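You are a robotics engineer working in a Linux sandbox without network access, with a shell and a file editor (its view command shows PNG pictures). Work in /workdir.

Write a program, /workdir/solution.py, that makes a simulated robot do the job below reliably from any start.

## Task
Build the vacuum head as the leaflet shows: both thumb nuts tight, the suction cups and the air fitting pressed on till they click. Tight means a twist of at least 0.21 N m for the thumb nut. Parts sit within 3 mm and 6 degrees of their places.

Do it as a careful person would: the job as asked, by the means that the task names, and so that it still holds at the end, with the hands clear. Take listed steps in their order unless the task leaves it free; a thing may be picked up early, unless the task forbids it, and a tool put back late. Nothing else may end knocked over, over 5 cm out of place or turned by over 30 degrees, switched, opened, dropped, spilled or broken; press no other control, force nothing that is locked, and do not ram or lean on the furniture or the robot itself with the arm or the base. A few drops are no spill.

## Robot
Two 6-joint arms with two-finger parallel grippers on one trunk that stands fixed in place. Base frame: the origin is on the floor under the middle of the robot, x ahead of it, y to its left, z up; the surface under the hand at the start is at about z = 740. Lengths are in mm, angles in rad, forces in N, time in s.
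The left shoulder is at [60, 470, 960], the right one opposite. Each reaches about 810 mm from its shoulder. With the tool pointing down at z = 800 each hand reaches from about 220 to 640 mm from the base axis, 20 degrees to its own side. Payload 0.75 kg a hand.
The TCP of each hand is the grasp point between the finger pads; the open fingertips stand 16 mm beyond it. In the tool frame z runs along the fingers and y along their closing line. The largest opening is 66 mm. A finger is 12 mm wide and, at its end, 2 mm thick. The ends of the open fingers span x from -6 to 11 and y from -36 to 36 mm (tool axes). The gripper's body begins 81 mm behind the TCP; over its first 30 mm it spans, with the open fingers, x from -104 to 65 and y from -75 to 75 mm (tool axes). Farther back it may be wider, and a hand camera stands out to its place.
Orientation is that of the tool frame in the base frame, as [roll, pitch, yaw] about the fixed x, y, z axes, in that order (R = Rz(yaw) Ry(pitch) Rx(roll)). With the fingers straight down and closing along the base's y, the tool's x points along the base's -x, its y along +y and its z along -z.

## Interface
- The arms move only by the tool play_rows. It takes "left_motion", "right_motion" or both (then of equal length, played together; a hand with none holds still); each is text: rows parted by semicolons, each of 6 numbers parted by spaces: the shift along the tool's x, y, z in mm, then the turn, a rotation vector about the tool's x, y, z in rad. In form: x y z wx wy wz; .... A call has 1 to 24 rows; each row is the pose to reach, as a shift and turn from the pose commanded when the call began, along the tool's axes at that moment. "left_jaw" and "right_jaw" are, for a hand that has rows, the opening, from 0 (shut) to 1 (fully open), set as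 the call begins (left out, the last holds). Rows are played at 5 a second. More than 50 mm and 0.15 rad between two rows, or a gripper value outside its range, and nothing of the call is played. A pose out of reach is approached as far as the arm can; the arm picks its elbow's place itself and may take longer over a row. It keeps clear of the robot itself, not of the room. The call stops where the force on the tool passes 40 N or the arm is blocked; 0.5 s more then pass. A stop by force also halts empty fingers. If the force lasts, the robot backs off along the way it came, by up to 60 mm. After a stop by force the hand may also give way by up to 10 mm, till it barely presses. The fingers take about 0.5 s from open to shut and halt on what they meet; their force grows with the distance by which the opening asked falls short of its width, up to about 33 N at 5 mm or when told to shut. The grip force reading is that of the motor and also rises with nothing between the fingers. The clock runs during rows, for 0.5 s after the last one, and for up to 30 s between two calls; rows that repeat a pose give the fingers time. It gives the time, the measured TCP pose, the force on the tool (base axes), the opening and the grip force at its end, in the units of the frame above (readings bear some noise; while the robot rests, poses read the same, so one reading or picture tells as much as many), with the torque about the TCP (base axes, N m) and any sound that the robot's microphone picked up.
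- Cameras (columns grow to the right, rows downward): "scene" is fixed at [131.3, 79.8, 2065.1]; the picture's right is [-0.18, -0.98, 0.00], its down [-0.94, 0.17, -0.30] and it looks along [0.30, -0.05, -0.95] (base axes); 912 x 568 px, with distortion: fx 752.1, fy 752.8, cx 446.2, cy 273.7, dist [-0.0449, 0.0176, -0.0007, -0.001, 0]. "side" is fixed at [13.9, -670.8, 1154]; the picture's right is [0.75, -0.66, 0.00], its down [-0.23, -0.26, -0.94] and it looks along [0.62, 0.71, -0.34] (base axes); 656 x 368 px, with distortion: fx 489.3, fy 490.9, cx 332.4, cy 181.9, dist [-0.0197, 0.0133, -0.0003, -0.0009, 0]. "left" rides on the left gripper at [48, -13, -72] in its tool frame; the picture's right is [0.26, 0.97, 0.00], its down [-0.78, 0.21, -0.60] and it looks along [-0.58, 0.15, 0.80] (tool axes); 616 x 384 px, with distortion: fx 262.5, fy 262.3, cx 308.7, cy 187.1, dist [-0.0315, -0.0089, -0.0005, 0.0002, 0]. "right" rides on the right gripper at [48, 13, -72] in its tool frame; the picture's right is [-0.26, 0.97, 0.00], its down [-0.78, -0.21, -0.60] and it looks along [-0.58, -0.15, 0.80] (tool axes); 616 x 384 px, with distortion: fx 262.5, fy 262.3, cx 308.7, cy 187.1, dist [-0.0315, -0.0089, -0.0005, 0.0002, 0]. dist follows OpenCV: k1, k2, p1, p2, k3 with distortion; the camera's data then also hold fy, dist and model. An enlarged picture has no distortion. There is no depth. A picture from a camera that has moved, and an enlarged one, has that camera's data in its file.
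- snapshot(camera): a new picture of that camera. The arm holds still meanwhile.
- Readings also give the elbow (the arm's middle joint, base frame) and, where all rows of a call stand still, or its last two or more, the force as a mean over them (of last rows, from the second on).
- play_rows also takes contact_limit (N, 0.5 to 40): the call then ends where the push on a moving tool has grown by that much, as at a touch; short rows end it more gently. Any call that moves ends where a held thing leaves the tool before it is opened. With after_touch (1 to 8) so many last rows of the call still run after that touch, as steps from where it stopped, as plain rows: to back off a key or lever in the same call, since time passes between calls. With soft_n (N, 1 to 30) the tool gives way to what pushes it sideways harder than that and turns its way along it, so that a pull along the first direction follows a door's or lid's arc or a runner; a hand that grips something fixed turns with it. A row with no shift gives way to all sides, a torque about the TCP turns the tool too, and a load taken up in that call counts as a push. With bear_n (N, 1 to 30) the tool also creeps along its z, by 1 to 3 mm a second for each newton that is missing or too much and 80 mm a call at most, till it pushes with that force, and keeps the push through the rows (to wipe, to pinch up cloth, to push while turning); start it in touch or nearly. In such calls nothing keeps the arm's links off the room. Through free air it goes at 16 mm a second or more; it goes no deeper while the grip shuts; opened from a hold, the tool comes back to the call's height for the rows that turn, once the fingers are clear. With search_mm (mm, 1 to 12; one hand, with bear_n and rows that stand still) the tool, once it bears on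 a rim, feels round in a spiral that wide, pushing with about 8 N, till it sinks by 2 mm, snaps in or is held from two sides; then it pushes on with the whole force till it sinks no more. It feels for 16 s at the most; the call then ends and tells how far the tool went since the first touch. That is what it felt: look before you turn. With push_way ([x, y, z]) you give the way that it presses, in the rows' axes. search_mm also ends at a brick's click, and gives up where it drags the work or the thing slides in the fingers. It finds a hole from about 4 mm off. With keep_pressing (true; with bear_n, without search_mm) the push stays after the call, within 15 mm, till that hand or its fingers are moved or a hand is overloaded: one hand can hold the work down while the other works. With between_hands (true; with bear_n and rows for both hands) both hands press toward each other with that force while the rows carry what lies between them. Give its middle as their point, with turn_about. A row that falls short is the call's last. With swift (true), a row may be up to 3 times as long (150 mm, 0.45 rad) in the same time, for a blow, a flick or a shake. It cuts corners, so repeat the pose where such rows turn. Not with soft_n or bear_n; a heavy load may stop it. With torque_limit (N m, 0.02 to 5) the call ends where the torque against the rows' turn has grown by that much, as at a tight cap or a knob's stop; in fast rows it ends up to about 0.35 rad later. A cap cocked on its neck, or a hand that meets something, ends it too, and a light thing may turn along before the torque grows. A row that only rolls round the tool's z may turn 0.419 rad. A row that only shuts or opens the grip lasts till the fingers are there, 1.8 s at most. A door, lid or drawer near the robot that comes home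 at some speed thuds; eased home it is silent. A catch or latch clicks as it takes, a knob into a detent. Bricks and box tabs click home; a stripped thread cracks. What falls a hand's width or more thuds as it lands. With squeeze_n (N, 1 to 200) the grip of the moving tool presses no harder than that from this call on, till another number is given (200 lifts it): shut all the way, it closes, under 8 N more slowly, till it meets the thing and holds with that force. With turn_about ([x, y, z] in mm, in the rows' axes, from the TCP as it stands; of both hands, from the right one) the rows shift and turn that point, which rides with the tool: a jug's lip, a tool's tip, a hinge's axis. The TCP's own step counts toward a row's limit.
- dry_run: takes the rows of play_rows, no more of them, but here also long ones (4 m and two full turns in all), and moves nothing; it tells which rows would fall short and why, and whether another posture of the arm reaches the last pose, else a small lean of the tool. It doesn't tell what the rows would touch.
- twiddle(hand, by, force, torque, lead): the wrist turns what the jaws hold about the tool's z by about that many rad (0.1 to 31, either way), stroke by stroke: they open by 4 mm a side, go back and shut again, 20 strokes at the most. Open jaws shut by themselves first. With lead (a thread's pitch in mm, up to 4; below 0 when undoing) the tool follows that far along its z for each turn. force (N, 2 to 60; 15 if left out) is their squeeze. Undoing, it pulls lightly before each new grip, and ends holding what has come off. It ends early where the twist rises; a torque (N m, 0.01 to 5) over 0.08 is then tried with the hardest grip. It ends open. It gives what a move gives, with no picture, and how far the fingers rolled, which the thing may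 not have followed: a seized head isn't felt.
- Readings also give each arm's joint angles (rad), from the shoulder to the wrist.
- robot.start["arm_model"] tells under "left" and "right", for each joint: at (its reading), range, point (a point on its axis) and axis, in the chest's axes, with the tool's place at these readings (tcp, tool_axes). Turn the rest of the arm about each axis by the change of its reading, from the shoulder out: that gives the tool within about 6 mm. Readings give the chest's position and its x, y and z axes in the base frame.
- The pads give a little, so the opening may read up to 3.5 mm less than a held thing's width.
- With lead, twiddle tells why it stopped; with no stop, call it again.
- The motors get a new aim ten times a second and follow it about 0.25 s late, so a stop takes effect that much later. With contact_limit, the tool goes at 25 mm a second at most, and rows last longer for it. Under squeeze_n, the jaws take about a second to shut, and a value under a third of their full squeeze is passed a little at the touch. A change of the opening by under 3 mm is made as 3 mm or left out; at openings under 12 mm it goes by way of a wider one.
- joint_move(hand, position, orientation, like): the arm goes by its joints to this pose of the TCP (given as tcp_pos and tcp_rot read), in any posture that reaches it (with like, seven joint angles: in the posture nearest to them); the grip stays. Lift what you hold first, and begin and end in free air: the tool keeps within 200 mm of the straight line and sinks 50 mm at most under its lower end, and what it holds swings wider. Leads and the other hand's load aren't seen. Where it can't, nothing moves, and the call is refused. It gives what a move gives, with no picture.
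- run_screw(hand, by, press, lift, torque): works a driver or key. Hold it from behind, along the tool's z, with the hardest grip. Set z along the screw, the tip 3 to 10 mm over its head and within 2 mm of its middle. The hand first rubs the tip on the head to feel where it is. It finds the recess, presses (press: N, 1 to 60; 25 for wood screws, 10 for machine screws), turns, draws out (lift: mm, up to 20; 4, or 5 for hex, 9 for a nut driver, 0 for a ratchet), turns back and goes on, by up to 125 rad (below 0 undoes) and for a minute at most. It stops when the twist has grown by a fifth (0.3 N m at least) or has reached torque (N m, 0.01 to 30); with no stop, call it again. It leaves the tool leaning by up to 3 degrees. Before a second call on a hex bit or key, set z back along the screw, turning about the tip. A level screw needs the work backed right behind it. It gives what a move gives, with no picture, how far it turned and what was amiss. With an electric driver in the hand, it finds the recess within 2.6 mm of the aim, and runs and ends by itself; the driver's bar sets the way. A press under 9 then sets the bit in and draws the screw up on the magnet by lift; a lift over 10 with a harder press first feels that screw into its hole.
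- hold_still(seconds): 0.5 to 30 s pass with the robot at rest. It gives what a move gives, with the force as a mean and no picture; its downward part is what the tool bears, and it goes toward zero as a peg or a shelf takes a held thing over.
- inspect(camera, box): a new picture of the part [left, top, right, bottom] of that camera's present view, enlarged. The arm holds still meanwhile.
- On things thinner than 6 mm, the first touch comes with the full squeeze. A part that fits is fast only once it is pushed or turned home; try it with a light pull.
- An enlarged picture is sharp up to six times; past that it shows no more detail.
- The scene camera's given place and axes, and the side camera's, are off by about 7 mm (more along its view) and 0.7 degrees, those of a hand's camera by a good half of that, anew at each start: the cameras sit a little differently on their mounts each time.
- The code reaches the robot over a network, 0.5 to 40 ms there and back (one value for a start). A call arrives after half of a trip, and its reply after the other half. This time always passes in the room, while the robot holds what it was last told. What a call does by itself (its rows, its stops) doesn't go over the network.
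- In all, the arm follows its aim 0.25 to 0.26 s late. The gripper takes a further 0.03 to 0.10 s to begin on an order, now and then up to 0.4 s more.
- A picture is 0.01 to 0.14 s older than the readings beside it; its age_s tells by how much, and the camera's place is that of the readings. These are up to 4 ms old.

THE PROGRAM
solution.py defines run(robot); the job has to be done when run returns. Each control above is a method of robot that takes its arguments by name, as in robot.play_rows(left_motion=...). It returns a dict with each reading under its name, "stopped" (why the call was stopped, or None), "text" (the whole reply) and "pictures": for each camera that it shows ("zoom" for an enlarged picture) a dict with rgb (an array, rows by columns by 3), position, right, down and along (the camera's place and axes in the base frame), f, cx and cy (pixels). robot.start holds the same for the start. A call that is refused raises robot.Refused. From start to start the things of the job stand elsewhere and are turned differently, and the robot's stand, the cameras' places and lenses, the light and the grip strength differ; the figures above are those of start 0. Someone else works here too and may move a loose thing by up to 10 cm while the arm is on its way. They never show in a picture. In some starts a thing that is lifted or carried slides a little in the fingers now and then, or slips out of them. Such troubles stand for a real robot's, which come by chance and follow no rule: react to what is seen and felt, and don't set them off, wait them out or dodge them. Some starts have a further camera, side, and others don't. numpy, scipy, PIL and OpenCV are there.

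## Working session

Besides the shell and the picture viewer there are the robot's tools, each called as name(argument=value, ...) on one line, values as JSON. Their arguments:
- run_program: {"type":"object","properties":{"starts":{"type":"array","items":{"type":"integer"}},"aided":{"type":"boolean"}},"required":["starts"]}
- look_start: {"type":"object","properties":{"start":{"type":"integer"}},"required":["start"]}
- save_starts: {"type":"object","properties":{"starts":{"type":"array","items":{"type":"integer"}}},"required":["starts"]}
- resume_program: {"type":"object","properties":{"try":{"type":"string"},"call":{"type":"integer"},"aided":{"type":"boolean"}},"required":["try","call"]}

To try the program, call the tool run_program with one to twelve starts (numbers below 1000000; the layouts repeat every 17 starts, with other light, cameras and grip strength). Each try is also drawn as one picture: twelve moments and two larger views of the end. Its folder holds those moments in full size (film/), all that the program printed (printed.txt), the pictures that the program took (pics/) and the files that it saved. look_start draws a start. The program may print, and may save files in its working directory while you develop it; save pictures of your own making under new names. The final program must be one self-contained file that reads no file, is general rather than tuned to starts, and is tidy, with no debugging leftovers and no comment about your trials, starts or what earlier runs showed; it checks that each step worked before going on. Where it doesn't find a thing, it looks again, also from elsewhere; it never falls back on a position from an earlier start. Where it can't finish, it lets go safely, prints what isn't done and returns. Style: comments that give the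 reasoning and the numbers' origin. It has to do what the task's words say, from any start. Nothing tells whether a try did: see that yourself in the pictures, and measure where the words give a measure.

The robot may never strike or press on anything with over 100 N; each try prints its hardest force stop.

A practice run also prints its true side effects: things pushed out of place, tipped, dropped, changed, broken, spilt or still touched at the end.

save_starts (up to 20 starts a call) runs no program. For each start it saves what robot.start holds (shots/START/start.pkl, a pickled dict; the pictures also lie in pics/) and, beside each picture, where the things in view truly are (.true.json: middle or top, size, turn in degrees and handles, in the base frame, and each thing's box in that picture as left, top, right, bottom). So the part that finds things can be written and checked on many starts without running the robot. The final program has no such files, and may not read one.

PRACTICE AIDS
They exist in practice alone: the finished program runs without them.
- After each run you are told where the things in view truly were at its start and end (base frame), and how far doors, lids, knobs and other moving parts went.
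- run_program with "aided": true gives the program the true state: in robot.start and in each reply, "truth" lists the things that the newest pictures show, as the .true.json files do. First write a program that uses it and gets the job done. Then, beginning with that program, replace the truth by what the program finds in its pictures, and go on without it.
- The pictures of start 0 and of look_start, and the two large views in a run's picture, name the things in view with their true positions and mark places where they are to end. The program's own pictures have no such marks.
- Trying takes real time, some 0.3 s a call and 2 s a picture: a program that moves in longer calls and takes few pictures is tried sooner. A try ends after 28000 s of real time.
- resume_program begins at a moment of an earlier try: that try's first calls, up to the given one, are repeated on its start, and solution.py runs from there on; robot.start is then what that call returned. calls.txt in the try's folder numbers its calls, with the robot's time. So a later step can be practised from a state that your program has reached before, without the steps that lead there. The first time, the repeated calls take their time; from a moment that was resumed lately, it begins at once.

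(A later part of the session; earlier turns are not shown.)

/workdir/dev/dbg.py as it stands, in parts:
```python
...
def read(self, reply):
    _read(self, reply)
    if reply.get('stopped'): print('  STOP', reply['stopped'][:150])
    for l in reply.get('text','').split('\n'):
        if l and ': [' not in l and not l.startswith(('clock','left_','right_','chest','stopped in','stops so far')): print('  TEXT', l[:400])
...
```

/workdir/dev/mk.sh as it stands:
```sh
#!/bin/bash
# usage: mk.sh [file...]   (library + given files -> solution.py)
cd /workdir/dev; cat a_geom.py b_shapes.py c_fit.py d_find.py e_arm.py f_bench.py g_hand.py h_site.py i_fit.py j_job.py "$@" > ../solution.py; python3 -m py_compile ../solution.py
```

```bash
cd /workdir && cat dev/g_hand.py dev/h_site.py
```

```text
# ---------------------------------------------------------------- taking and putting down

# Where the fingertips go on each kind of part (its own frame), and how wide it is there.
GRIPS = {"flange": ((0, BOSS_Y, FLANGE_TOP + 2.5), 22), "block": ((0, 0, 10), 44), "keeper": ((0, 0, 2), 30),
         "plunger": ((0, 0, 31), 12), "nut": ((0, 0, 3.5), 28), "cup": ((0, 0, 6), 22), "fitting": ((0, 0, 17), 16)}
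PLATES = ("block", "keeper")
# Leaning the tip ahead brings the camera lower, so that it sees the part's foot and where it is to go (degrees).
LEAST_LEAN = {"flange": 0, "block": 8, "keeper": 4, "plunger": 12, "nut": 0, "cup": 8, "fitting": 8}
CLEAR_Z = TABLE_Z + 100  # above the finished head, which is 83 mm tall


def skin(corners, count=7):
    """Points on the lines between all corners of a convex solid."""
    a, b = np.triu_indices(len(corners), 1)
    return np.vstack([corners[a] + (corners[b] - corners[a]) * share for share in np.linspace(0, 1, count)])


FINGER_SKIN = {side: np.vstack([skin(FINGERS[side].solids[0][0], 9), FINGERS[side].solids[1][0]]) for side in (-1, 1)}
BODY_SKIN = np.vstack([grid(range(-104, 66, 13), range(-75, 76, 15), [-81]), grid([45, 57, 69], range(-36, 37, 12), [-58])])


def clearance(tool, opening, parts, above=TABLE_Z):
    """The least gap between the hand and these parts, counting their solids that reach `above` a height."""
    points = apply(tool, np.vstack([BODY_SKIN] + [FINGER_SKIN[side] + (0, side * opening / 2, 0) for side in (-1, 1)]))
    gap = 30.0
    for part in parts:
        local = apply(inverse(part.pose), points)
        local = local[((local > part.shape.low - gap) & (local < part.shape.high + gap)).all(1)]
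        for corners, planes in part.shape.solids if len(local) else ():
            if apply(part.pose, corners)[:, 2].max() > above + 1:
                gap = min(gap, (local @ planes[:, :3].T + planes[:, 3]).max(1).min())
    return gap


def bearing(arm, place):
    return math.atan2(place[1] - arm.shoulder[1], place[0] - arm.shoulder[0])


def span(arm, place):
    return norm(place[:2] - arm.shoulder[:2])


def backed(tool, distance):
    return tool @ pose((0, 0, -distance))


def grip_pose(part, heading, lean):
    """The tool's pose on a part. A leaning fingertip has one corner lower, so it is raised by as much."""
    if part.kind in PLATES:
        heading += wrap(yaw_of(part.pose) - heading, math.pi)
    turn = downward(heading, lean)
    return pose(apply(part.pose, GRIPS[part.kind][0]) + UP * 6 * math.sin(abs(lean)) - turn @ TIP, turn)


def offer(part, seat, heading, lift):
    """The tool's pose at which the held part stands upright `lift` above `seat` (base frame)."""
    if part.kind in PLATES:
        turn = rot((0, 0, heading + wrap(yaw_of(seat) - heading, math.pi)))
        ends = np.sign(part.offset[0, 0])  # the tool's x points against its heading
        return pose(seat[:3, 3] + UP * lift, turn @ np.diag([-ends, -ends, 1])) @ inverse(part.offset)
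    axis = part.offset[:3, 2]
    turn = downward(heading, math.atan2(-axis[0], -axis[2]))
    turn = rot(np.cross(turn @ axis, UP)) @ turn
    return pose(seat[:3, 3] + UP * lift - turn @ part.offset[:3, 3], turn)


class Hand:
    """What one arm does with the parts."""

    def __init__(self, arm, bench):
        self.arm, self.bench, self.parked = arm, bench, False

    def look(self, close=False):
        return self.bench.look(self.arm, close)

    def see(self, part, close=False):
        """Look, and insist on seeing this part."""
        if not (self.look(close) and part.seen()):
            raise Trouble("the %s is not where it was" % part.kind, part)

    def lowest(self):
        """The height of the fingertips or of what hangs from them."""
        self.bench.update()
        return min([apply(self.arm.tool, TIP)[2]] + ([self.arm.held.place[2]] if self.arm.held else []))

    def travel(self, goal, opening=None):
        """Up, across above everything, and down."""
        arm, self.parked = self.arm, False
        hanging = arm.tool[2, 3] - self.lowest()
        if norm(goal[:2, 3] - arm.tool[:2, 3]) > 25 or norm(difference(goal, arm.tool)[3:]) > 0.3:
            if self.lowest() < CLEAR_Z - 5:
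                arm.move(self.within_reach(shifted(arm.tool, z=CLEAR_Z - self.lowest())))
            arm.swing(self.within_reach(shifted(goal, z=max(0, CLEAR_Z + hanging - goal[2, 3]))), opening)
        arm.move(goal, opening=opening)

    def within_reach(self, tool):
        """The pose, drawn toward the shoulder if need be."""
        inward = -rot((0, 0, bearing(self.arm, tool[:3, 3])))[:, 0]
        for distance in range(0, 61, 5):
            if self.arm.joints_for(shifted(tool, *distance * inward)) is not None:
                return shifted(tool, *distance * inward)
        return tool

    def park(self):
        """Beside the bench, out of the overhead camera's way and the other arm's."""
        if not self.parked:
            self.travel(pose((300, math.copysign(620, self.arm.shoulder[1]), 980), downward(0)))
            self.parked = True

    def view(self, part, turn=0.0):
        """Look at a part from 13 cm above the bench, with the open fingers on either side of it."""
        tool = backed(pose(part.place + UP * 40, downward(bearing(self.arm, part.place) + turn, 0.2)), 80)
        self.travel(self.within_reach(tool), FULL_OPENING)
        self.see(part)

    def reaches(self, tool):
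        return all(self.arm.joints_for(T, bend=0.5) is not None for T in (tool, backed(tool, 50)))

    def choose_grip(self, part):
        """(cost, heading, lean) of the most upright grip that is in reach and clear of the other parts."""
        radial, opening = bearing(self.arm, part.place), min(FULL_OPENING, GRIPS[part.kind][1] + 14)
        others = [other for other in self.bench.parts if other is not part and other is not part.base]
        headings = [yaw_of(part.pose), yaw_of(part.pose) + math.pi] if part.kind in PLATES else radial + np.arange(-120, 121, 15) * DEG
        choices = []
        for heading in headings:
            for lean in range(LEAST_LEAN[part.kind], 41, 4):
                tool = grip_pose(part, heading, lean * DEG)
                if self.reaches(tool):
                    gap = clearance(tool, opening, others)
                    choices.append((lean + 0.1 * abs(wrap(heading - radial)) / DEG + 6 * max(0, 8 - gap), heading, lean * DEG))
                    break
        return min(choices, default=(math.inf, None, None))

    def grips(self, part):
        """The pads give by up to 3.5 mm, and a cup squashes to half its width."""
        width = GRIPS[part.kind][1]
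        return (7 if part.kind == "cup" else width - 5) < self.arm.width < width + 2

    def close_on(self, part):
        """Go down round a part and shut the fingers on it."""
        arm, (cost, *grip) = self.arm, self.choose_grip(part)
        if cost == math.inf:
            raise Trouble("the %s hand doesn't reach the %s" % (arm.side, part.kind))
        self.travel(backed(grip_pose(part, *grip), 70), min(FULL_OPENING, GRIPS[part.kind][1] + 16))
        self.see(part)
        above = part.shape.high[2] - GRIPS[part.kind][0][2] if part.kind != "flange" else 10
        arm.move(backed(grip_pose(part, *grip), above + 6))
        self.see(part)
        goal = grip_pose(part, *grip)
        arm.move(backed(goal, 3), step=8)
        arm.settle(goal, TIP, across=1.3, height=1.3, turn=DEG)
        arm.jaws(0)
        if not self.grips(part):
            raise Trouble("the fingers missed the %s" % part.kind, part)

    def pick(self, part):
        arm = self.arm
        self.close_on(part)
        # While the part still stands, its height is known, so the picture tells exactly where it is in the hand.
        part.sigma = np.maximum(part.sigma, spread((2, 2, 0.2), (0.7, 0.7, 1.5 if part.kind in PLATES else 0.1)))
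        self.look()
        part.fix(self.bench.hands[arm], spread((0.7, 0.5, 0.4), (1, 1, 1 if part.kind in PLATES else 0.1)))
        arm.held = part
        arm.move(self.within_reach(shifted(arm.tool, z=30)), step=6, free=False)
        self.check_hold()

    def check_hold(self):
        part = self.arm.held
        if not self.grips(part):
            self.bench.update()
            self.arm.held = None
            part.lay(5.0)
            raise Trouble("the %s slipped out of the fingers" % part.kind, part)

    def let_go(self, part):
        arm = self.arm
        arm.relax()
        arm.jaws(min(FULL_OPENING, GRIPS[part.kind][1] + 8))
        arm.held = None
        arm.move(self.within_reach(backed(arm.tool, 45)), step=8)

    def put_down(self, place):
        """Set the held part on the bench."""
        arm, part = self.arm, self.arm.held
        spot, heading = flat_pose(*place, TABLE_Z, yaw_of(part.pose)), bearing(arm, place)
        self.travel(offer(part, spot, heading, 25))
        self.look()
        self.check_hold()
        arm.move(offer(part, spot, heading, 7), step=6)
        arm.sink(offer(part, spot, heading, -6), part.offset[:3, 3])
        self.bench.update()
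        part.lay(3.0)
        self.let_go(part)
        self.see(part)

    def drag(self, flange, site):
        """Slide the flange by its boss. It swivels a little in the fingers, so the turn is overdone by 40 %."""
        arm = self.arm
        self.close_on(flange)
        self.look()
        end = site @ inverse(flange.pose) @ arm.tool
        arm.haul(nudged(end, np.r_[0, 0, 1, 0, 0, 0.4 * difference(end, arm.tool)[5]]))
        flange.pose = site
        flange.lay(5.0)
        self.let_go(flange)

    def rake(self, plate):
        """Draw a plate that lies crosswise beyond reach 9 cm nearer, with the open fingers behind it."""
        arm, radial = self.arm, bearing(self.arm, plate.place)
        heading = radial + wrap(yaw_of(plate.pose) + math.pi / 2 - radial, math.pi)
        ahead = rot((0, 0, heading))[:, 0]

        def behind(lean):
            turn = downward(heading, lean * DEG)
            return pose(plate.place + ahead * (plate.shape.high[1] + 20) + UP * 6 - turn @ TIP, turn)

        lean = next((lean for lean in range(8, 37, 4) if self.reaches(behind(lean))), None)
        if lean is None:
            raise Trouble("the %s lies beyond reach" % plate.kind)
        self.travel(backed(behind(lean), 60), FULL_OPENING)
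        self.see(plate)
        arm.move(shifted(behind(lean), z=plate.shape.high[2] + 8))
        self.see(plate)
        arm.move(behind(lean), step=6)
        arm.settle(behind(lean), TIP, across=3, height=1.3, turn=3 * DEG)
        arm.haul(shifted(behind(lean), *-100 * ahead))
        plate.pose = shifted(plate.pose, *-90 * ahead)
        plate.lay(5.0)
        arm.relax()
        arm.move(shifted(arm.tool, *(8 * ahead + 40 * UP)), step=8)


# ---------------------------------------------------------------- the work site

BENCH_EDGE = 240.0  # x of the bench's near edge, with 1 cm to spare
UPRIGHT_REACH = 560.0  # from a shoulder: 606 mm of links, less what a wrist that reads 5 degrees off may need, and a bend


def outline(part):
    """Points round a part, seen from above."""
    if part.shape.radius < 20:
        return part.place[:2] + polygon(part.shape.radius, 12)
    return apply(part.pose, skin(part.shape.solids[0][0][::2], 12))[:, :2]


def flange_gap(site, points):
    """How far points lie from the flange's bar and disc, were it at `site`."""
    local = np.abs((points - site[:2, 3]) @ site[:2, :2])
    return np.minimum(np.linalg.norm(np.maximum(local - (96, 25), 0), axis=1), np.linalg.norm(local, axis=1) - 56)


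def good_site(site, left, right, margin=0.0):
    """The right hand must stand upright over both studs to turn the nuts, the left one reach the middle."""
    return (max(span(right, stud) for stud in apply(site, [(x, 0, 0) for x in STUDS])) < UPRIGHT_REACH + margin
            and span(left, site[:3, 3]) < UPRIGHT_REACH + 15 + margin
            and apply(site, SHAPES["flange"].solids[0][0])[:, 0].min() > BENCH_EDGE - margin / 2)


def choose_site(bench, left, right, turn_cost):
    """The nearest good site for the flange with room round it and on the way, and the parts that are in the way."""
    flange = bench.one("flange")
    loose = [part for part in bench.parts if part.base is None and part is not flange]
    points = np.vstack([outline(part) for part in loose])
    owner = np.concatenate([[i] * len(outline(part)) for i, part in enumerate(loose)])
    small = np.array([part.shape.radius < 20 for part in loose])
    choices = []
    for x, y, degrees in grid(range(290, 421, 10), range(-80, 81, 10), range(-110, 1, 5)):
        site = flat_pose(x, y, TABLE_Z, degrees * DEG)
        if good_site(site, left, right):
            way = np.min([flange_gap(between(flange.pose, site, share), points) for share in np.linspace(0.15, 1, 8)], 0)
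            gaps = np.full(len(loose), 99.0)
            np.minimum.at(gaps, owner, way)
            blocking = gaps < 14
            cost = (norm(site[:2, 3] - flange.place[:2]) + abs(degrees + 45)
                    + turn_cost * abs(wrap(degrees * DEG - yaw_of(flange.pose))) / DEG + 4 * np.maximum(0, 35 - gaps[~blocking]).sum()
                    + np.where(small, 250, 2000)[blocking].sum())
            choices.append((cost, len(choices), site, [part for part, hit in zip(loose, blocking) if hit]))
    return min(choices)[2:]


def choose_spot(bench, part, arm, site):
    """The nearest place in easy reach where a small part is clear of the others and of the flange's way."""
    flange = bench.one("flange")
    spots = grid(range(280, 620, 10), range(-450, 451, 10), [0])[:, :2]
    gaps = cKDTree(np.vstack([outline(other) for other in bench.parts if other is not part])).query(spots)[0]
    for share in np.linspace(0, 1, 8):
        gaps = np.minimum(gaps, flange_gap(between(flange.pose, site, share), spots) - 15)
    spans = np.linalg.norm(spots - arm.shoulder[:2], axis=1)
    costs = np.linalg.norm(spots - part.place[:2], axis=1) + 20 * np.maximum(0, 55 - gaps) + 20 * np.maximum(0, np.abs(spans - 430) - 100)
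    return spots[costs.argmin()]
```

```bash
cd /workdir && cat dev/i_fit.py dev/j_job.py dev/dbg.py dev/sum.sh
```

```text
# ---------------------------------------------------------------- fitting a part to the head

# How high above its seat a part first meets its mate, and how much deeper it is surely caught.
RIMS = {"block": (STUD_TOP - FLANGE_TOP, 5), "plunger": (BLOCK_HEIGHT, 4), "keeper": (26, 8), "nut": (10.3, 2.2),
        "cup": (NIPPLE, 3), "fitting": (SPIGOT, 3)}


class Mating:
    """Brings the held part onto its seat, a pose in the flange's frame."""

    def __init__(self, hand, seat):
        self.hand, self.arm, self.bench, self.part = hand, hand.arm, hand.bench, hand.arm.held
        self.flange, self.seat = hand.bench.one("flange"), seat
        self.rim, self.depth = RIMS[self.part.kind]
        self.heading = self.choose_heading()

    def choose_heading(self):
        """As near to straight out from the shoulder as leaves the opened fingers room among the other parts."""
        radial = bearing(self.arm, self.flange.place)
        if self.part.kind in PLATES:
            return radial
        others, choices = [part for part in self.bench.parts if part is not self.part], []
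        above = TABLE_Z + self.seat[2, 3] + (BLOCK_HEIGHT if self.part.kind == "plunger" else 0)
        for degrees in range(-120, 121, 15):
            tools = [offer(self.part, self.flange.pose @ self.seat, radial + degrees * DEG, lift) for lift in (0, self.rim + 30)]
            if all(self.arm.joints_for(tool, bend=0.3) is not None for tool in tools):
                gap = clearance(tools[0], GRIPS[self.part.kind][1] + 8, others, above)
                choices.append((0.1 * abs(degrees) + 4 * max(0, 8 - gap), radial + degrees * DEG))
        if not choices:
            raise Trouble("the %s arm doesn't reach the %s's place" % (self.arm.side, self.part.kind))
        return min(choices)[1]

    @property
    def foot(self):
        return self.part.offset[:3, 3]

    def goal(self, lift):
        return offer(self.part, self.flange.pose @ self.seat, self.heading, lift)

    def lift(self):
        return -self.arm.error(self.goal(0), self.foot)[2]

    def miss(self):
        return norm(self.arm.error(self.goal(0), self.foot)[:2])

    def tilt(self):
        return tilt_of(self.arm.tool @ self.part.offset)

    def look(self, close=True):
        self.hand.check_hold()
        self.hand.see(self.flange, close)

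    def line_up(self):
        self.hand.travel(self.goal(self.rim + 30))
        self.look(close=False)
        self.arm.move(self.goal(self.rim + 12), step=8)
        self.look()

    def hover(self, offset=(0, 0)):
        """Come to rest just over the mate."""
        arm, turn = self.arm, (0.25 if self.part.kind in PLATES else 3) * DEG
        arm.move(shifted(self.goal(self.rim + 7), *offset), step=5)
        arm.settle(shifted(self.goal(self.rim + 4), *offset), self.foot, across=1.0, height=2.0, turn=2 * turn)
        self.look()
        arm.settle(shifted(self.goal(self.rim + 3.5), *offset), self.foot, across=0.5, height=2.0, turn=turn)

    def caught(self):
        self.flange.lay(2.5)  # it slides easily
        self.look()
        return self.lift() < self.rim - self.depth + 1 and self.miss() < 3 and self.tilt() < (2 if self.part.kind in PLATES else 7) * DEG

    def back_off(self):
        self.arm.move(self.goal(self.rim + 13), step=5, free=False)
        self.look()

    def engage(self):
        """Set the part on. A round part that misses feels for its mate; a plate would swivel in the fingers
        and jam if it did, so it is set down anew, after two misses round about."""
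        for attempt, offset in enumerate([(0, 0)] * 2 + list(polygon(1.4, 4))):
            self.hover(offset)
            self.arm.sink(shifted(self.goal(self.rim - self.depth - 0.5), *offset), self.foot)
            if self.caught():
                return
            if self.part.kind not in PLATES and abs(self.lift() - self.rim) < 2.5:
                self.arm.search(3, 5)
                if self.caught():
                    return
            self.back_off()
        raise Trouble("the %s didn't find its way on" % self.part.kind)

    def lower(self):
        """Down to the seat, a centimetre at a time. A plate that is off centre catches on the studs
        where their thread ends: it is then lifted a little and centred again."""
        arm = self.arm
        for _ in range(14):
            if self.lift() < 1.2:
                return
            went = arm.sink(self.goal(max(-1.5, self.lift() - 11)), self.foot)
            self.flange.lay(2.0)
            self.look()
            if self.lift() > 1.2 and (not went or self.tilt() > 1.3 * DEG):
                arm.move(self.goal(self.lift() + (0 if went else 4)), step=3, free=False)
                self.look()
                arm.settle(self.goal(self.lift()), self.foot, across=0.4, turn=0.25 * DEG, tries=3, free=False)
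        raise Trouble("the %s sticks above its seat" % self.part.kind)

    def press_home(self, clicks):
        """Press ever harder till there is one more click than `clicks`. Returns whether it came."""
        for newtons in (6, 12, 17, 22, 26, 30, 33):
            if self.arm.clicks > clicks:
                break
            self.arm.press(self.goal(self.lift()), self.foot, newtons)
            self.flange.lay(2.0)
            self.look()
        return self.arm.clicks > clicks


SWEEP = 2.4         # a stroke rolls the wrist from -SWEEP to SWEEP, which keeps it 0.6 rad off its stops
NUT_OPENING = 40.0  # 6 mm clear of the nut on each side, and as much of the next plunger
TIGHT = 0.30        # N m: the 0.21 asked for, and room for the reading's error


class Screwing:
    """Runs a nut down its stud stroke by stroke, upright over it, and tightens it."""

    def __init__(self, hand, nut, seat):
        self.hand, self.arm, self.nut, self.seat, self.flange = hand, hand.arm, nut, seat, hand.bench.one("flange")
        self.idle = []  # the twist read while the nut ran free: mostly the wrist's own friction

    def lift(self):
        return self.nut.offset[2, 3] - self.seat[2, 3]

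    def goal(self, heading, above=0.0):
        """The tool's axis on the stud's, the fingertips 4 mm up the nut."""
        place = apply(self.flange.pose, self.seat[:3, 3]) + UP * (max(0, self.lift() / 2) + 4 + TIP[2] + above)
        return pose(place, downward(heading))

    def centre(self, across):
        arm = self.arm
        self.flange.lay(2.5)
        self.hand.see(self.flange, close=True)
        goal = self.goal(yaw_of(arm.tool) + math.pi)
        if norm(difference(goal, arm.tool)[3:]) > 1.3 * DEG:
            arm.move(goal, step=3)
        arm.settle(goal, np.array([0, 0, 10.0]), across=across, height=1.6, turn=1.0, tries=4)

    def run(self):
        arm, heading = self.arm, bearing(self.arm, self.flange.place)
        self.hand.travel(self.goal(heading, 45), NUT_OPENING)
        self.hand.see(self.flange)
        arm.move(self.goal(heading, 20), step=8)
        self.hand.see(self.flange, close=True)
        arm.move(self.goal(heading, 2), step=5)
        for _ in range(16):  # 7 mm of thread take 8 strokes
            self.centre(2.0)
            arm.roll(-SWEEP - arm.q[5])
            self.centre(0.9)
            arm.jaws(0)
            if not self.hand.grips(self.nut):
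                raise Trouble("the fingers missed the nut on its stud", self.flange)
            if arm.roll(SWEEP - arm.q[5], 0.4 if self.lift() > 2 else 0.22, torque_limit=0.15):
                self.idle.append(arm.twist())
            elif self.lift() < 2.5 and self.tighten():
                return
            arm.relax()
            arm.jaws(NUT_OPENING)
        raise Trouble("the nut didn't come tight")

    def tighten(self):
        """Turn on by 2 degrees at a time till the mean of three readings shows the twist."""
        arm, twists = self.arm, []
        while arm.q[5] < SWEEP + 0.4 and len(twists) < 40:
            arm.roll(0.035, 0.018)
            twists.append(arm.twist() - (np.median(self.idle) if self.idle else 0.06))
            if len(twists) >= 3 and np.mean(twists[-3:]) > TIGHT:
                return True
        return False


# ---------------------------------------------------------------- the job

KEEPER_SEAT = FLANGE_TOP + BLOCK_HEIGHT
# The leaflet's steps in its order: the kind of part, and its seat on the flange.
STEPS = ([("block", flat_pose(0, 0, FLANGE_TOP))]
         + [("plunger", flat_pose(x, 0, FLANGE_TOP)) for x in GUIDES[::-1]]
         + [("keeper", flat_pose(0, 0, KEEPER_SEAT))]
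         + [("nut", flat_pose(x, 0, KEEPER_SEAT + KEEPER_HEIGHT)) for x in STUDS]
         + [("cup", flat_pose(x, 0, FLANGE_TOP + PLUNGER_HEIGHT - NIPPLE)) for x in GUIDES]
         + [("fitting", flat_pose(0, BOSS_Y, BOSS_TOP - SPIGOT))])
PLACED = spread((0.4, 0.4, 2), (0.7, 0.7, 15))  # a part on its mate, at a height yet to be seen


class Job:
    def __init__(self, robot):
        arms = [Arm(robot, side) for side in ("left", "right")]
        self.bench = Bench(robot, arms)
        self.left, self.right = self.hands = [Hand(arm, self.bench) for arm in arms]
        self.done = 0

    def use(self, hand):
        """Only one hand is over the bench at a time."""
        for other in self.hands:
            if other is not hand:
                other.park()
        return hand

    def prepare(self):
        self.use(None)
        missing = self.bench.survey()
        if missing:
            raise Trouble("not found: " + ", ".join(missing))
        self.flange = self.bench.one("flange")
        for hand, side in zip(self.hands, (1, -1)):
            self.use(hand).travel(pose((350, side * 380, 900), downward(0)))
            self.bench.calibrate(hand.arm)
            place = self.flange.place[:2] + (-90, side * 120)
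            hand.travel(pose((*place, 920), downward(bearing(hand.arm, place))))
            hand.look()

    def find(self, part):
        self.use(None)
        if not self.bench.find_again(part):
            raise Trouble("the %s can't be found" % part.kind, part)

    def hand_for(self, part):
        """The hand with the better grip on a part; None if neither reaches it."""
        costs = [hand.choose_grip(part)[0] + 0.01 * span(hand.arm, part.place) for hand in self.hands]
        return self.hands[int(np.argmin(costs))] if min(costs) < math.inf else None

    def place_flange(self):
        """Slide the flange to where both arms can work on it, clearing small parts out of its way first."""
        arms = self.left.arm, self.right.arm
        for attempt in range(6):
            if good_site(self.flange.pose, *arms, margin=15):
                return
            site, blocking = choose_site(self.bench, *arms, turn_cost=8 if attempt else 0.3)
            for part in blocking:
                hand = self.use(self.hand_for(part))
                hand.pick(part)
                hand.put_down(choose_spot(self.bench, part, hand.arm, site))
            self.use(self.hand_for(self.flange)).drag(self.flange, site)
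            self.find(self.flange)
            self.use(self.left).view(self.flange)
        raise Trouble("the flange doesn't come within reach")

    def fetch(self, part):
        for _ in range(3):
            hand = self.hand_for(part)
            if hand:
                self.use(hand).pick(part)
                return hand
            if part.kind not in PLATES:
                break
            self.use(min(self.hands, key=lambda hand: span(hand.arm, part.place))).rake(part)
            self.find(part)
        raise Trouble("the %s lies beyond reach" % part.kind)

    def attach(self, part, seat):
        hand = next((hand for hand in self.hands if hand.arm.held is part), None)
        if hand is None:
            self.place_flange()
            hand = self.fetch(part)
        mating, clicks = Mating(self.use(hand), seat), hand.arm.clicks
        mating.line_up()
        mating.engage()
        if part.kind in ("cup", "fitting"):
            if not mating.press_home(clicks):
                raise Trouble("the %s didn't click" % part.kind)
        elif part.kind != "nut":
            mating.lower()
        part.fix(self.flange, PLACED, seat @ flat_pose(0, 0, max(0, mating.lift()) * (part.kind == "nut")))
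        hand.let_go(part)
        self.flange.lay(2.5)
        hand.see(self.flange)

    def step(self, kind, seat):
        part = next(part for part in self.bench.all(kind) if part.base is not self.flange)
        for attempt in range(6):
            try:
                if part.base is not self.flange:
                    self.attach(part, seat)
                if kind == "nut":
                    Screwing(self.use(self.right), part, seat).run()
                    self.right.let_go(part)
                part.fix(self.flange, SEATED, seat if kind != "nut" else flat_pose(*seat[:3, 3], yaw_of(part.offset)))
                return
            except Trouble as trouble:
                print("Trying again:", trouble)
                self.recover(trouble)
        raise Trouble("the %s is not on" % kind)

    def recover(self, trouble):
        for hand in self.hands:
            arm = hand.arm
            if not hand.parked:
                if not arm.held and arm.width < FULL_OPENING - 5:
                    arm.relax()
                    arm.jaws(min(FULL_OPENING, arm.width + 10))
                arm.move(hand.within_reach(shifted(arm.tool, z=30)), step=6, free=False)
        if trouble.lost:
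            self.find(trouble.lost.base or trouble.lost)

    def run(self):
        self.prepare()
        for kind, seat in STEPS:
            self.step(kind, seat)
            self.done += 1


def run(robot):
    job = Job(robot)
    try:
        job.run()
    except Trouble as trouble:
        print("Not finished:", trouble)
    job.use(None)


# ---- debugging (not part of the final file)
import pickle as _pk, time as _tm
np.set_printoptions(precision=2, suppress=True, linewidth=220)
_N = [0]
def _overlay(pic, edges):
    im = np.clip(pic.rgb, 0, 255).astype(np.uint8).copy()
    if edges is not None:
        for p, t, e in zip(edges.pixels, edges.trust, edges.misses()):
            c = (255, 0, 255) if t == 0 else (0, 255, 0) if abs(e) < 1.5 else (255, 255, 0)
            cv2.circle(im, tuple(int(v) for v in np.round(p * 16)), 9, c, -1, cv2.LINE_AA, 4)
    return im
_look = Bench.look
def look(self, arm, *a, **k):
    before = arm.tool.copy(); t0 = _tm.process_time()
    idx = lambda b: None if b is None else self.parts.index(b) if b in self.parts else 'hand' if b is self.hands[arm] else 'other'
    pre = dict(parts=[(p.kind, p.offset.copy(), p.sigma.copy(), idx(p.base)) for p in self.parts], anchored=self.anchored, close=bool(a and a[0] or k.get('close')),
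               tool=arm.tool.copy(), doubt=arm.doubt(), seen_at=arm.seen_at)
    r = _look(self, arm, *a, **k); _N[0] += 1
    d = difference(arm.tool, before)
    cv2.imwrite('L%03d.jpg' % _N[0], _overlay(self.view.picture, self.view.edges)[..., ::-1], [1, 92])
    _pk.dump(dict(pre=pre, rgb=np.clip(self.view.picture.rgb, 0, 255).astype(np.uint8), K=self.view.picture.K, side=arm.side, tool=arm.tool, mount=arm.mount, width=arm.width,
                  parts=[(p.kind, p.pose, p.support, p.matched, p.base.kind if p.base else None) for p in self.parts]), open('L%03d.pkl' % _N[0], 'wb'))
    print('  L%d %s t=%.0f %.1fs %s corr' % (_N[0], arm.side[0], arm.reply['clock'], _tm.process_time()-t0, '' if r else 'FAIL'), d[:3].round(1), (d[3:] / DEG).round(1),
          ' '.join('%s%.1f/%d' % (p.kind[:2], p.support, p.matched) for p in self.parts if p.matched>10 or p.missed()),
          ('held %s %s' % (arm.held.offset[:3, 3], arm.held.offset[:2, 2] / DEG)) if arm.held else '')
    return r
Bench.look = look
_read = Arm.read
def read(self, reply):
    _read(self, reply)
    if reply.get('stopped'): print('  STOP', reply['stopped'][:150])
    for l in reply.get('text','').split('\n'):
        if l and ': [' not in l and not l.startswith(('clock','left_','right_','chest','stopped in','stops so far')): print('  TEXT', l[:400])
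Arm.read = read
_LOG = []
_play, _lose = Arm.play, Arm.lose_aim
def _rec(self, what):
    J = self.forward(self.q)[1]; w = np.r_[self.reply[self.side + '_force'], np.array(self.reply[self.side + '_ft_torque']) * 1000]
    _LOG.append(dict(what=what, side=self.side, t=self.reply['clock'], aim=self.aim.copy(), q=self.q.copy(), way=self.way.copy(), slack=self.slack.copy(), tau=J.T @ w / 1000, w=w, held=self.held and self.held.kind))
    _pk.dump(_LOG, open('log.pkl', 'wb'))
def play(self, aims, opening=None, free=True, **o):
    r = _play(self, aims, opening, free, **o); _rec(self, 'free' if free else 'touch'); return r
def lose(self):
    _rec(self, 'lost ' + str(self.reply['stopped'])[:12]); _lose(self)
Arm.play, Arm.lose_aim = play, lose
def _trace(cls, name, after=None, before=None):
    f = getattr(cls, name)
    def g(self, *a, **k):
        if before: print(before(self, *a))
        r = f(self, *a, **k)
        if after: print(after(self, r, *a))
        return r
    setattr(cls, name, g)
def _say(what):
    def f(m, r, *a):
        A = m.arm; return '   %s%s: t %.0f lift %.1f (rim %.0f) err %s tilt %.1f F %s w %.1f' % (what, '' if r is None else ' ' + str(r), A.reply['clock'], m.lift(), m.rim,
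            (A.error(m.goal(0), m.foot) * (1, 1, 1, 1 / DEG))[[0, 1, 3]].round(1), m.tilt() / DEG, A.force, A.width)
    return f
for _n in ('hover', 'caught', 'lower'): _trace(Mating, _n, _say(_n))
_ml = Mating.look
def _mlook(self, close=True):
    _ml(self, close)
    if self.lift() < self.rim - 1 or self.part.kind in ('cup', 'fitting') and self.lift() < self.rim + 1.5: print(_say('seen')(self, None))
Mating.look = _mlook
_trace(Mating, 'choose_heading', lambda m, r: '   heading %.0f' % ((r - bearing(m.arm, m.flange.place)) / DEG))
_trace(Job, 'step', before=lambda j, k, s: '== %s %s t=%.0f' % (k, s[:3, 3], max(h.arm.reply['clock'] for h in j.hands)))
_trace(Job, 'attach', lambda j, r, p, s: '   attached %s at %s support %.2f/%d; flange %s %.1f' % (p.kind, p.offset[:3, 3], p.support, p.matched, j.flange.place[:2], yaw_of(j.flange.pose) / DEG))
_trace(Hand, 'close_on', lambda h, r, p: '   gripped %s by %s w %.1f lean %.0f' % (p.kind, h.arm.side, h.arm.width, (math.pi - tilt_of(h.arm.tool)) / DEG))
_trace(Bench, 'find_again', lambda b, r, p: '   find_again %s %s %s %.0f' % (p.kind, r, p.place[:2], yaw_of(p.pose) / DEG))
_trace(Arm, 'search', lambda a, r, *_: '   searched')
_trace(Arm, 'press', lambda a, r, g, p, n: '   press %d F %s' % (n, a.force))
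_trace(Hand, 'rake', lambda h, r, p: '   raked'); _trace(Hand, 'put_down', lambda h, r, p: '   put down %s' % p); _trace(Hand, 'drag', lambda h, r, f, s: '   dragged to %s %.0f' % (s[:2, 3], yaw_of(s) / DEG))
_roll = Arm.roll
def roll(self, angle, *a, **k):
    r = _roll(self, angle, *a, **k)
    if angle > 0: print('   roll %.2f %s q6 %.3f lag %.3f twist %.2f w %.1f F %s' % (angle, r, self.q[5], self.aim[5] - self.q[5], self.twist(), self.width, self.force))
    return r
Arm.roll = roll
_trace(Screwing, 'centre', lambda s, r, a: '   centre %.1f nut %s yaw %.0f err %s flange %s %.1f' % (a, s.nut.offset[:3, 3], yaw_of(s.nut.offset) / DEG, (difference(s.goal(yaw_of(s.arm.tool) + math.pi), s.arm.tool) * [1, 1, 1, 57, 57, 57])[:5].round(1), s.flange.place[:2], yaw_of(s.flange.pose) / DEG))
#!/bin/bash
# one-line-per-step summary of the last N runs
cd /workdir; for d in $(ls -d runs/* | grep "^runs/$1"); do echo "## $d"; python3 - $d <<'P'
import sys,re
out=[];cur=None
for l in open(sys.argv[1]+'/printed.txt'):
    if l.startswith('=='): out.append('\n '*(l.split()[1] in('nut',) and 'nut' not in ''.join(out[-40:]))+' |'+l.split()[1][:2]+' ')
    elif 'caught' in l: out.append('+' if 'True' in l else '-')
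    elif 'searched' in l: out.append('s')
    elif 'seen:' in l: out.append('.')
    elif 'roll 4' in l or 'roll 5' in l: out.append('r' if 'True' in l else 'R')
    elif 'roll 0.0' in l: last=l.split('twist')[1].split()[0]; out.append('T'+last) if not out[-1].startswith('T') else out.__setitem__(-1,'T'+last)
    elif 'press ' in l and l.strip().startswith('press'): n=l.split()[1]; out.append('p'+n)
    elif 'heard' in l: out.append('('+l.split('heard:')[1].strip()+')')
    elif 'dragged' in l: out.append('D')
    elif 'raked' in l: out.append('RAKE')
    elif 'put down' in l: out.append('PUT')
    elif 'STOP' in l and 'force on' in l: out.append('STOP')
    elif 'Trying again' in l or 'Not finished' in l or 'Error' in l: out.append('\n   ['+l.strip()+'] ')
t=''.join(out); t=re.sub(r'(p\d+\.)+(?=\(snap)','',t); print(t)
P
done
```

View /workdir/start0/pics/000_scene.png

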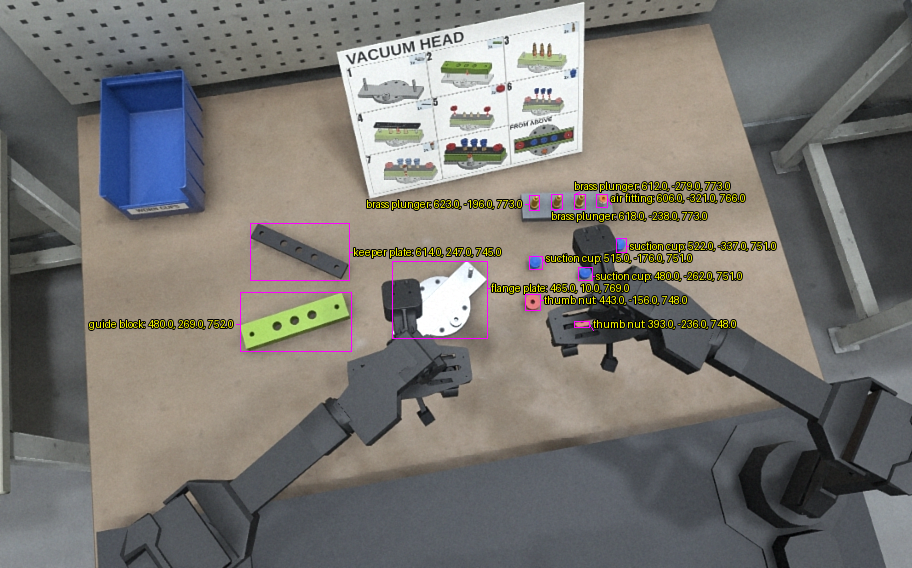

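```bash
cd /workdir && python3 - <<'P'
s=open('dev/dbg.py').read()
s=s.replace("_N = [0]\n","_N = [0]\nimport builtins as _b\ndef print(*a, **k):\n    with open('trace.txt', 'a') as f: _b.print(*a, file=f)\n    if a and str(a[0]).startswith(('Trying', 'Not ', 'The ')): _b.print(*a)\n",1)
open('dev/dbg.py','w').write(s)
s=open('dev/sum.sh').read()
s=s.replace("for l in open(sys.argv[1]+'/printed.txt'):","import os,glob\nf=(glob.glob(sys.argv[1]+'/**/trace.txt',recursive=True)+[sys.argv[1]+'/printed.txt'])[0]\nfor l in open(f):")
open('dev/sum.sh','w').write(s)
P
dev/mk.sh dbg.py; ls runs | tail -5; ls runs/024_start0 | head -20; nproc; df -h /workdir | tail -1; du -sh runs
```

```text
022_start3
023_start3
024_start0
024_start4
024_start7
L001.jpg
L001.pkl
L002.jpg
L002.pkl
L003.jpg
L003.pkl
L004.jpg
L004.pkl
L005.jpg
L005.pkl
L006.jpg
L006.pkl
L007.jpg
L007.pkl
L008.jpg
L008.pkl
L009.jpg
L009.pkl
L010.jpg
L010.pkl
2
/dev/vda        252G  3.5G   78G   5% /
1.9G	runs
```

run_program(starts=[6,10,16,5,12,8], aided=true)

```text
start 6: the program ran to its end; ended at 393 s after 370 calls; force stops 0; side effects: ph keeper is still touched; picture: runs/025_start6/film.png
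truly, at the start (base frame, mm): flange plate middle [535.0, -4.0, 769.0], turned -92.0 degrees; guide block middle [464.0, 208.0, 752.0], turned -53.0 degrees; keeper plate middle [627.0, 276.0, 745.0], turned -88.0 degrees; brass plunger middle [576.0, -157.0, 773.0], turned -86.0 degrees; brass plunger middle [579.0, -199.0, 773.0], turned -86.0 degrees; brass plunger middle [582.0, -241.0, 773.0], turned -86.0 degrees; suction cup middle [432.0, -217.0, 751.0], turned -98.0 degrees; suction cup middle [467.0, -281.0, 751.0], turned -60.0 degrees; suction cup middle [586.0, -344.0, 751.0], turned -77.0 degrees; thumb nut middle [366.0, -94.0, 748.0], turned -74.0 degrees; thumb nut middle [349.0, -181.0, 748.0], turned -63.0 degrees; air fitting middle [585.0, -283.0, 766.0], turned -86.0 degrees; plunger holder middle [581.0, -220.0, 750.0], turned -86.0 degrees
truly, at the end (base frame, mm): flange plate middle [338.0, -3.0, 769.0], turned -38.0 degrees; guide block middle [338.0, -2.0, 764.0], turned -38.0 degrees; keeper plate middle [299.0, 617.0, 965.0], turned 0.0 degrees; brass plunger middle [364.0, -22.0, 781.0], turned -26.0 degrees; brass plunger middle [338.0, -3.0, 781.0], turned -98.0 degrees; brass plunger middle [313.0, 18.0, 781.0], turned -108.0 degrees; suction cup middle [432.0, -217.0, 751.0], turned -98.0 degrees; suction cup middle [467.0, -281.0, 751.0], turned -60.0 degrees; suction cup middle [586.0, -344.0, 751.0], turned -77.0 degrees; thumb nut middle [366.0, -94.0, 748.0], turned -74.0 degrees; thumb nut middle [349.0, -181.0, 748.0], turned -63.0 degrees; air fitting middle [584.0, -285.0, 766.0], turned -84.0 degrees
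Trying again: the left arm doesn't reach [628. 285. 789.]
Not finished: the left arm doesn't reach [628. 285. 789.]

start 10: the program ran to its end; ended at 150 s after 111 calls; force stops 0; side effects: none; picture: runs/025_start10/film.png
truly, at the start (base frame, mm): flange plate middle [526.0, 13.0, 769.0], turned -123.0 degrees; guide block middle [400.0, 288.0, 752.0], turned -84.0 degrees; keeper plate middle [654.0, 251.0, 745.0], turned -110.0 degrees; brass plunger middle [574.0, -245.0, 773.0], turned -77.0 degrees; brass plunger middle [583.0, -286.0, 773.0], turned -77.0 degrees; brass plunger middle [593.0, -327.0, 773.0], turned -77.0 degrees; suction cup middle [415.0, -213.0, 751.0], turned -76.0 degrees; suction cup middle [477.0, -233.0, 751.0], turned -118.0 degrees; suction cup middle [513.0, -303.0, 751.0], turned -86.0 degrees; thumb nut middle [576.0, -168.0, 748.0], turned -70.0 degrees; thumb nut middle [388.0, -259.0, 748.0], turned -94.0 degrees; air fitting middle [602.0, -368.0, 766.0], turned -77.0 degrees
truly, at the end (base frame, mm): flange plate middle [526.0, 13.0, 769.0], turned -123.0 degrees; guide block middle [400.0, 288.0, 752.0], turned -84.0 degrees; keeper plate middle [654.0, 251.0, 745.0], turned -110.0 degrees; brass plunger middle [574.0, -245.0, 773.0], turned -77.0 degrees; brass plunger middle [583.0, -286.0, 773.0], turned -77.0 degrees; brass plunger middle [593.0, -327.0, 773.0], turned -77.0 degrees; suction cup middle [415.0, -213.0, 751.0], turned -76.0 degrees; suction cup middle [477.0, -233.0, 751.0], turned -118.0 degrees; suction cup middle [513.0, -303.0, 751.0], turned -86.0 degrees; thumb nut middle [576.0, -168.0, 748.0], turned -70.0 degrees; thumb nut middle [388.0, -259.0,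 748.0], turned -94.0 degrees; air fitting middle [602.0, -368.0, 766.0], turned -77.0 degrees
Trying again: the left arm doesn't reach [335. -50. 772.]
Trying again: the left arm doesn't reach [334. -51. 772.]
Trying again: the left arm doesn't reach [335. -50. 771.]
Trying again: the left arm doesn't reach [334. -51. 772.]
Trying again: the left arm doesn't reach [336. -49. 773.]
Trying again: the left arm doesn't reach [335. -50. 772.]
Not finished: the block is not on

start 16: the program ran to its end; ended at 425 s after 420 calls; force stops 0; side effects: none; picture: runs/025_start16/film.png
truly, at the start (base frame, mm): flange plate middle [474.0, -13.0, 769.0], turned -76.0 degrees; guide block middle [494.0, 239.0, 752.0], turned -106.0 degrees; keeper plate middle [670.0, 207.0, 745.0], turned -98.0 degrees; brass plunger middle [573.0, -173.0, 773.0], turned -83.0 degrees; brass plunger middle [578.0, -215.0, 773.0], turned -83.0 degrees; brass plunger middle [583.0, -257.0, 773.0], turned -83.0 degrees; suction cup middle [477.0, -206.0, 751.0], turned -61.0 degrees; suction cup middle [450.0, -251.0, 751.0], turned -69.0 degrees; suction cup middle [390.0, -331.0, 751.0], turned -86.0 degrees; thumb nut middle [350.0, -68.0, 748.0], turned -90.0 degrees; thumb nut middle [386.0, -220.0, 748.0], turned -80.0 degrees; air fitting middle [588.0, -298.0, 766.0], turned -83.0 degrees; plunger holder middle [580.0, -236.0, 750.0], turned -83.0 degrees
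truly, at the end (base frame, mm): flange plate middle [360.0, -17.0, 769.0], turned -34.0 degrees; guide block middle [360.0, -16.0, 764.0], turned 146.0 degrees; keeper plate middle [670.0, 207.0, 745.0], turned -98.0 degrees; brass plunger middle [387.0, -34.0, 781.0], turned -43.0 degrees; brass plunger middle [360.0, -16.0, 781.0], turned -97.0 degrees; brass plunger middle [333.0, 2.0, 781.0], turned -108.0 degrees; suction cup middle [477.0, -206.0, 751.0], turned -61.0 degrees; suction cup middle [450.0, -251.0, 751.0], turned -69.0 degrees; suction cup middle [390.0, -331.0, 751.0], turned -86.0 degrees; thumb nut middle [322.0, -139.0, 748.0], turned -93.0 degrees; thumb nut middle [386.0, -220.0, 748.0], turned -80.0 degrees; air fitting middle [586.0, -299.0, 766.0], turned -82.0 degrees
Trying again: the keeper lies beyond reach
Trying again: the keeper lies beyond reach
Trying again: the keeper lies beyond reach
Trying again: the keeper lies beyond reach
Trying again: the keeper lies beyond reach
Trying again: the keeper lies beyond reach
Not finished: the keeper is not on

start 5: the program ran to its end; ended at 1041 s after 915 calls; force stops 0; side effects: none; picture: runs/025_start5/film.png
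truly, at the start (base frame, mm): flange plate middle [538.0, -1.0, 769.0], turned -71.0 degrees; guide block middle [378.0, 250.0, 752.0], turned -46.0 degrees; keeper plate middle [546.0, 237.0, 745.0], turned -120.0 degrees; brass plunger middle [585.0, -204.0, 773.0], turned -84.0 degrees; brass plunger middle [589.0, -246.0, 773.0], turned -84.0 degrees; brass plunger middle [594.0, -288.0, 773.0], turned -84.0 degrees; suction cup middle [457.0, -211.0, 751.0], turned -86.0 degrees; suction cup middle [592.0, -144.0, 751.0], turned -86.0 degrees; suction cup middle [503.0, -183.0, 751.0], turned -87.0 degrees; thumb nut middle [331.0, -57.0, 748.0], turned -97.0 degrees; thumb nut middle [401.0, -179.0, 748.0], turned -101.0 degrees; air fitting middle [599.0, -330.0, 766.0], turned -84.0 degrees; plunger holder middle [592.0, -267.0, 750.0], turned -84.0 degrees
truly, at the end (base frame, mm): flange plate middle [352.0, -16.0, 769.0], turned -21.0 degrees; guide block middle [352.0, -16.0, 764.0], turned -21.0 degrees; keeper plate middle [353.0, -16.0, 781.0], turned 159.0 degrees; brass plunger middle [382.0, -28.0, 781.0], turned -32.0 degrees; brass plunger middle [353.0, -16.0, 781.0], turned -90.0 degrees; brass plunger middle [322.0, -5.0, 781.0], turned -85.0 degrees; suction cup middle [382.0, -28.0, 814.0], turned 42.0 degrees; suction cup middle [353.0, -16.0, 814.0], turned 61.0 degrees; suction cup middle [322.0, -5.0, 814.0], turned -62.0 degrees; thumb nut middle [280.0, 11.0, 794.0], turned -139.0 degrees; thumb nut middle [425.0, -44.0, 794.0], turned -110.0 degrees; air fitting middle [338.0, -55.0, 772.0], turned -42.0 degrees

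start 12: the program ran to its end; ended at 1099 s after 1026 calls; force stops 0; side effects: none; picture: runs/025_start12/film.png
truly, at the start (base frame, mm): flange plate middle [492.0, 12.0, 769.0], turned -79.0 degrees; guide block middle [464.0, 246.0, 752.0], turned -80.0 degrees; keeper plate middle [570.0, 230.0, 745.0], turned -77.0 degrees; brass plunger middle [582.0, -197.0, 773.0], turned -91.0 degrees; brass plunger middle [581.0, -239.0, 773.0], turned -91.0 degrees; brass plunger middle [581.0, -281.0, 773.0], turned -91.0 degrees; suction cup middle [494.0, -149.0, 751.0], turned -114.0 degrees; suction cup middle [408.0, -255.0, 751.0], turned -90.0 degrees; suction cup middle [420.0, -331.0, 751.0], turned -116.0 degrees; thumb nut middle [564.0, -140.0, 748.0], turned -103.0 degrees; thumb nut middle [409.0, -158.0, 748.0], turned -65.0 degrees; air fitting middle [581.0, -323.0, 766.0], turned -91.0 degrees; plunger holder middle [581.0, -260.0, 750.0], turned -91.0 degrees
truly, at the end (base frame, mm): flange plate middle [348.0, -16.0, 769.0], turned -31.0 degrees; guide block middle [349.0, -16.0, 764.0], turned -31.0 degrees; keeper plate middle [349.0, -16.0, 781.0], turned -31.0 degrees; brass plunger middle [376.0, -33.0, 781.0], turned -32.0 degrees; brass plunger middle [349.0, -17.0, 781.0], turned -105.0 degrees; brass plunger middle [321.0, 0.0, 781.0], turned -114.0 degrees; suction cup middle [349.0, -17.0, 814.0], turned -2.0 degrees; suction cup middle [376.0, -33.0, 814.0], turned 26.0 degrees; suction cup middle [321.0, 0.0, 814.0], turned -79.0 degrees; thumb nut middle [281.0, 24.0, 794.0], turned -135.0 degrees; thumb nut middle [415.0, -56.0, 794.0], turned -79.0 degrees; air fitting middle [327.0, -51.0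, 772.0], turned -48.0 degrees

start 8: the program ran to its end; ended at 1074 s after 920 calls; force stops 0; side effects: none; picture: runs/025_start8/film.png
truly, at the start (base frame, mm): flange plate middle [524.0, 21.0, 769.0], turned -79.0 degrees; guide block middle [436.0, 267.0, 752.0], turned -107.0 degrees; keeper plate middle [573.0, 271.0, 745.0], turned -115.0 degrees; brass plunger middle [627.0, -198.0, 773.0], turned -86.0 degrees; brass plunger middle [630.0, -240.0, 773.0], turned -86.0 degrees; brass plunger middle [633.0, -282.0, 773.0], turned -86.0 degrees; suction cup middle [506.0, -157.0, 751.0], turned -122.0 degrees; suction cup middle [465.0, -246.0, 751.0], turned -83.0 degrees; suction cup middle [507.0, -240.0, 751.0], turned -69.0 degrees; thumb nut middle [562.0, -170.0, 748.0], turned -124.0 degrees; thumb nut middle [338.0, -207.0, 748.0], turned -124.0 degrees; air fitting middle [636.0, -324.0, 766.0], turned -86.0 degrees; plunger holder middle [632.0, -261.0, 750.0], turned -86.0 degrees
truly, at the end (base frame, mm): flange plate middle [371.0, -18.0, 769.0], turned -43.0 degrees; guide block middle [372.0, -18.0, 764.0], turned 137.0 degrees; keeper plate middle [372.0, -18.0, 781.0], turned 136.0 degrees; brass plunger middle [395.0, -40.0, 781.0], turned -42.0 degrees; brass plunger middle [371.0, -18.0, 781.0], turned -96.0 degrees; brass plunger middle [349.0, 5.0, 781.0], turned -120.0 degrees; suction cup middle [349.0, 5.0, 814.0], turned -97.0 degrees; suction cup middle [371.0, -18.0, 814.0], turned 21.0 degrees; suction cup middle [395.0, -40.0, 814.0], turned 17.0 degrees; thumb nut middle [315.0, 35.0, 794.0], turned -124.0 degrees; thumb nut middle [428.0, -72.0, 794.0], turned -127.0 degrees;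 air fitting middle [343.0, -48.0, 772.0], turned -44.0 degrees
Trying again: the block slipped out of the fingers
```

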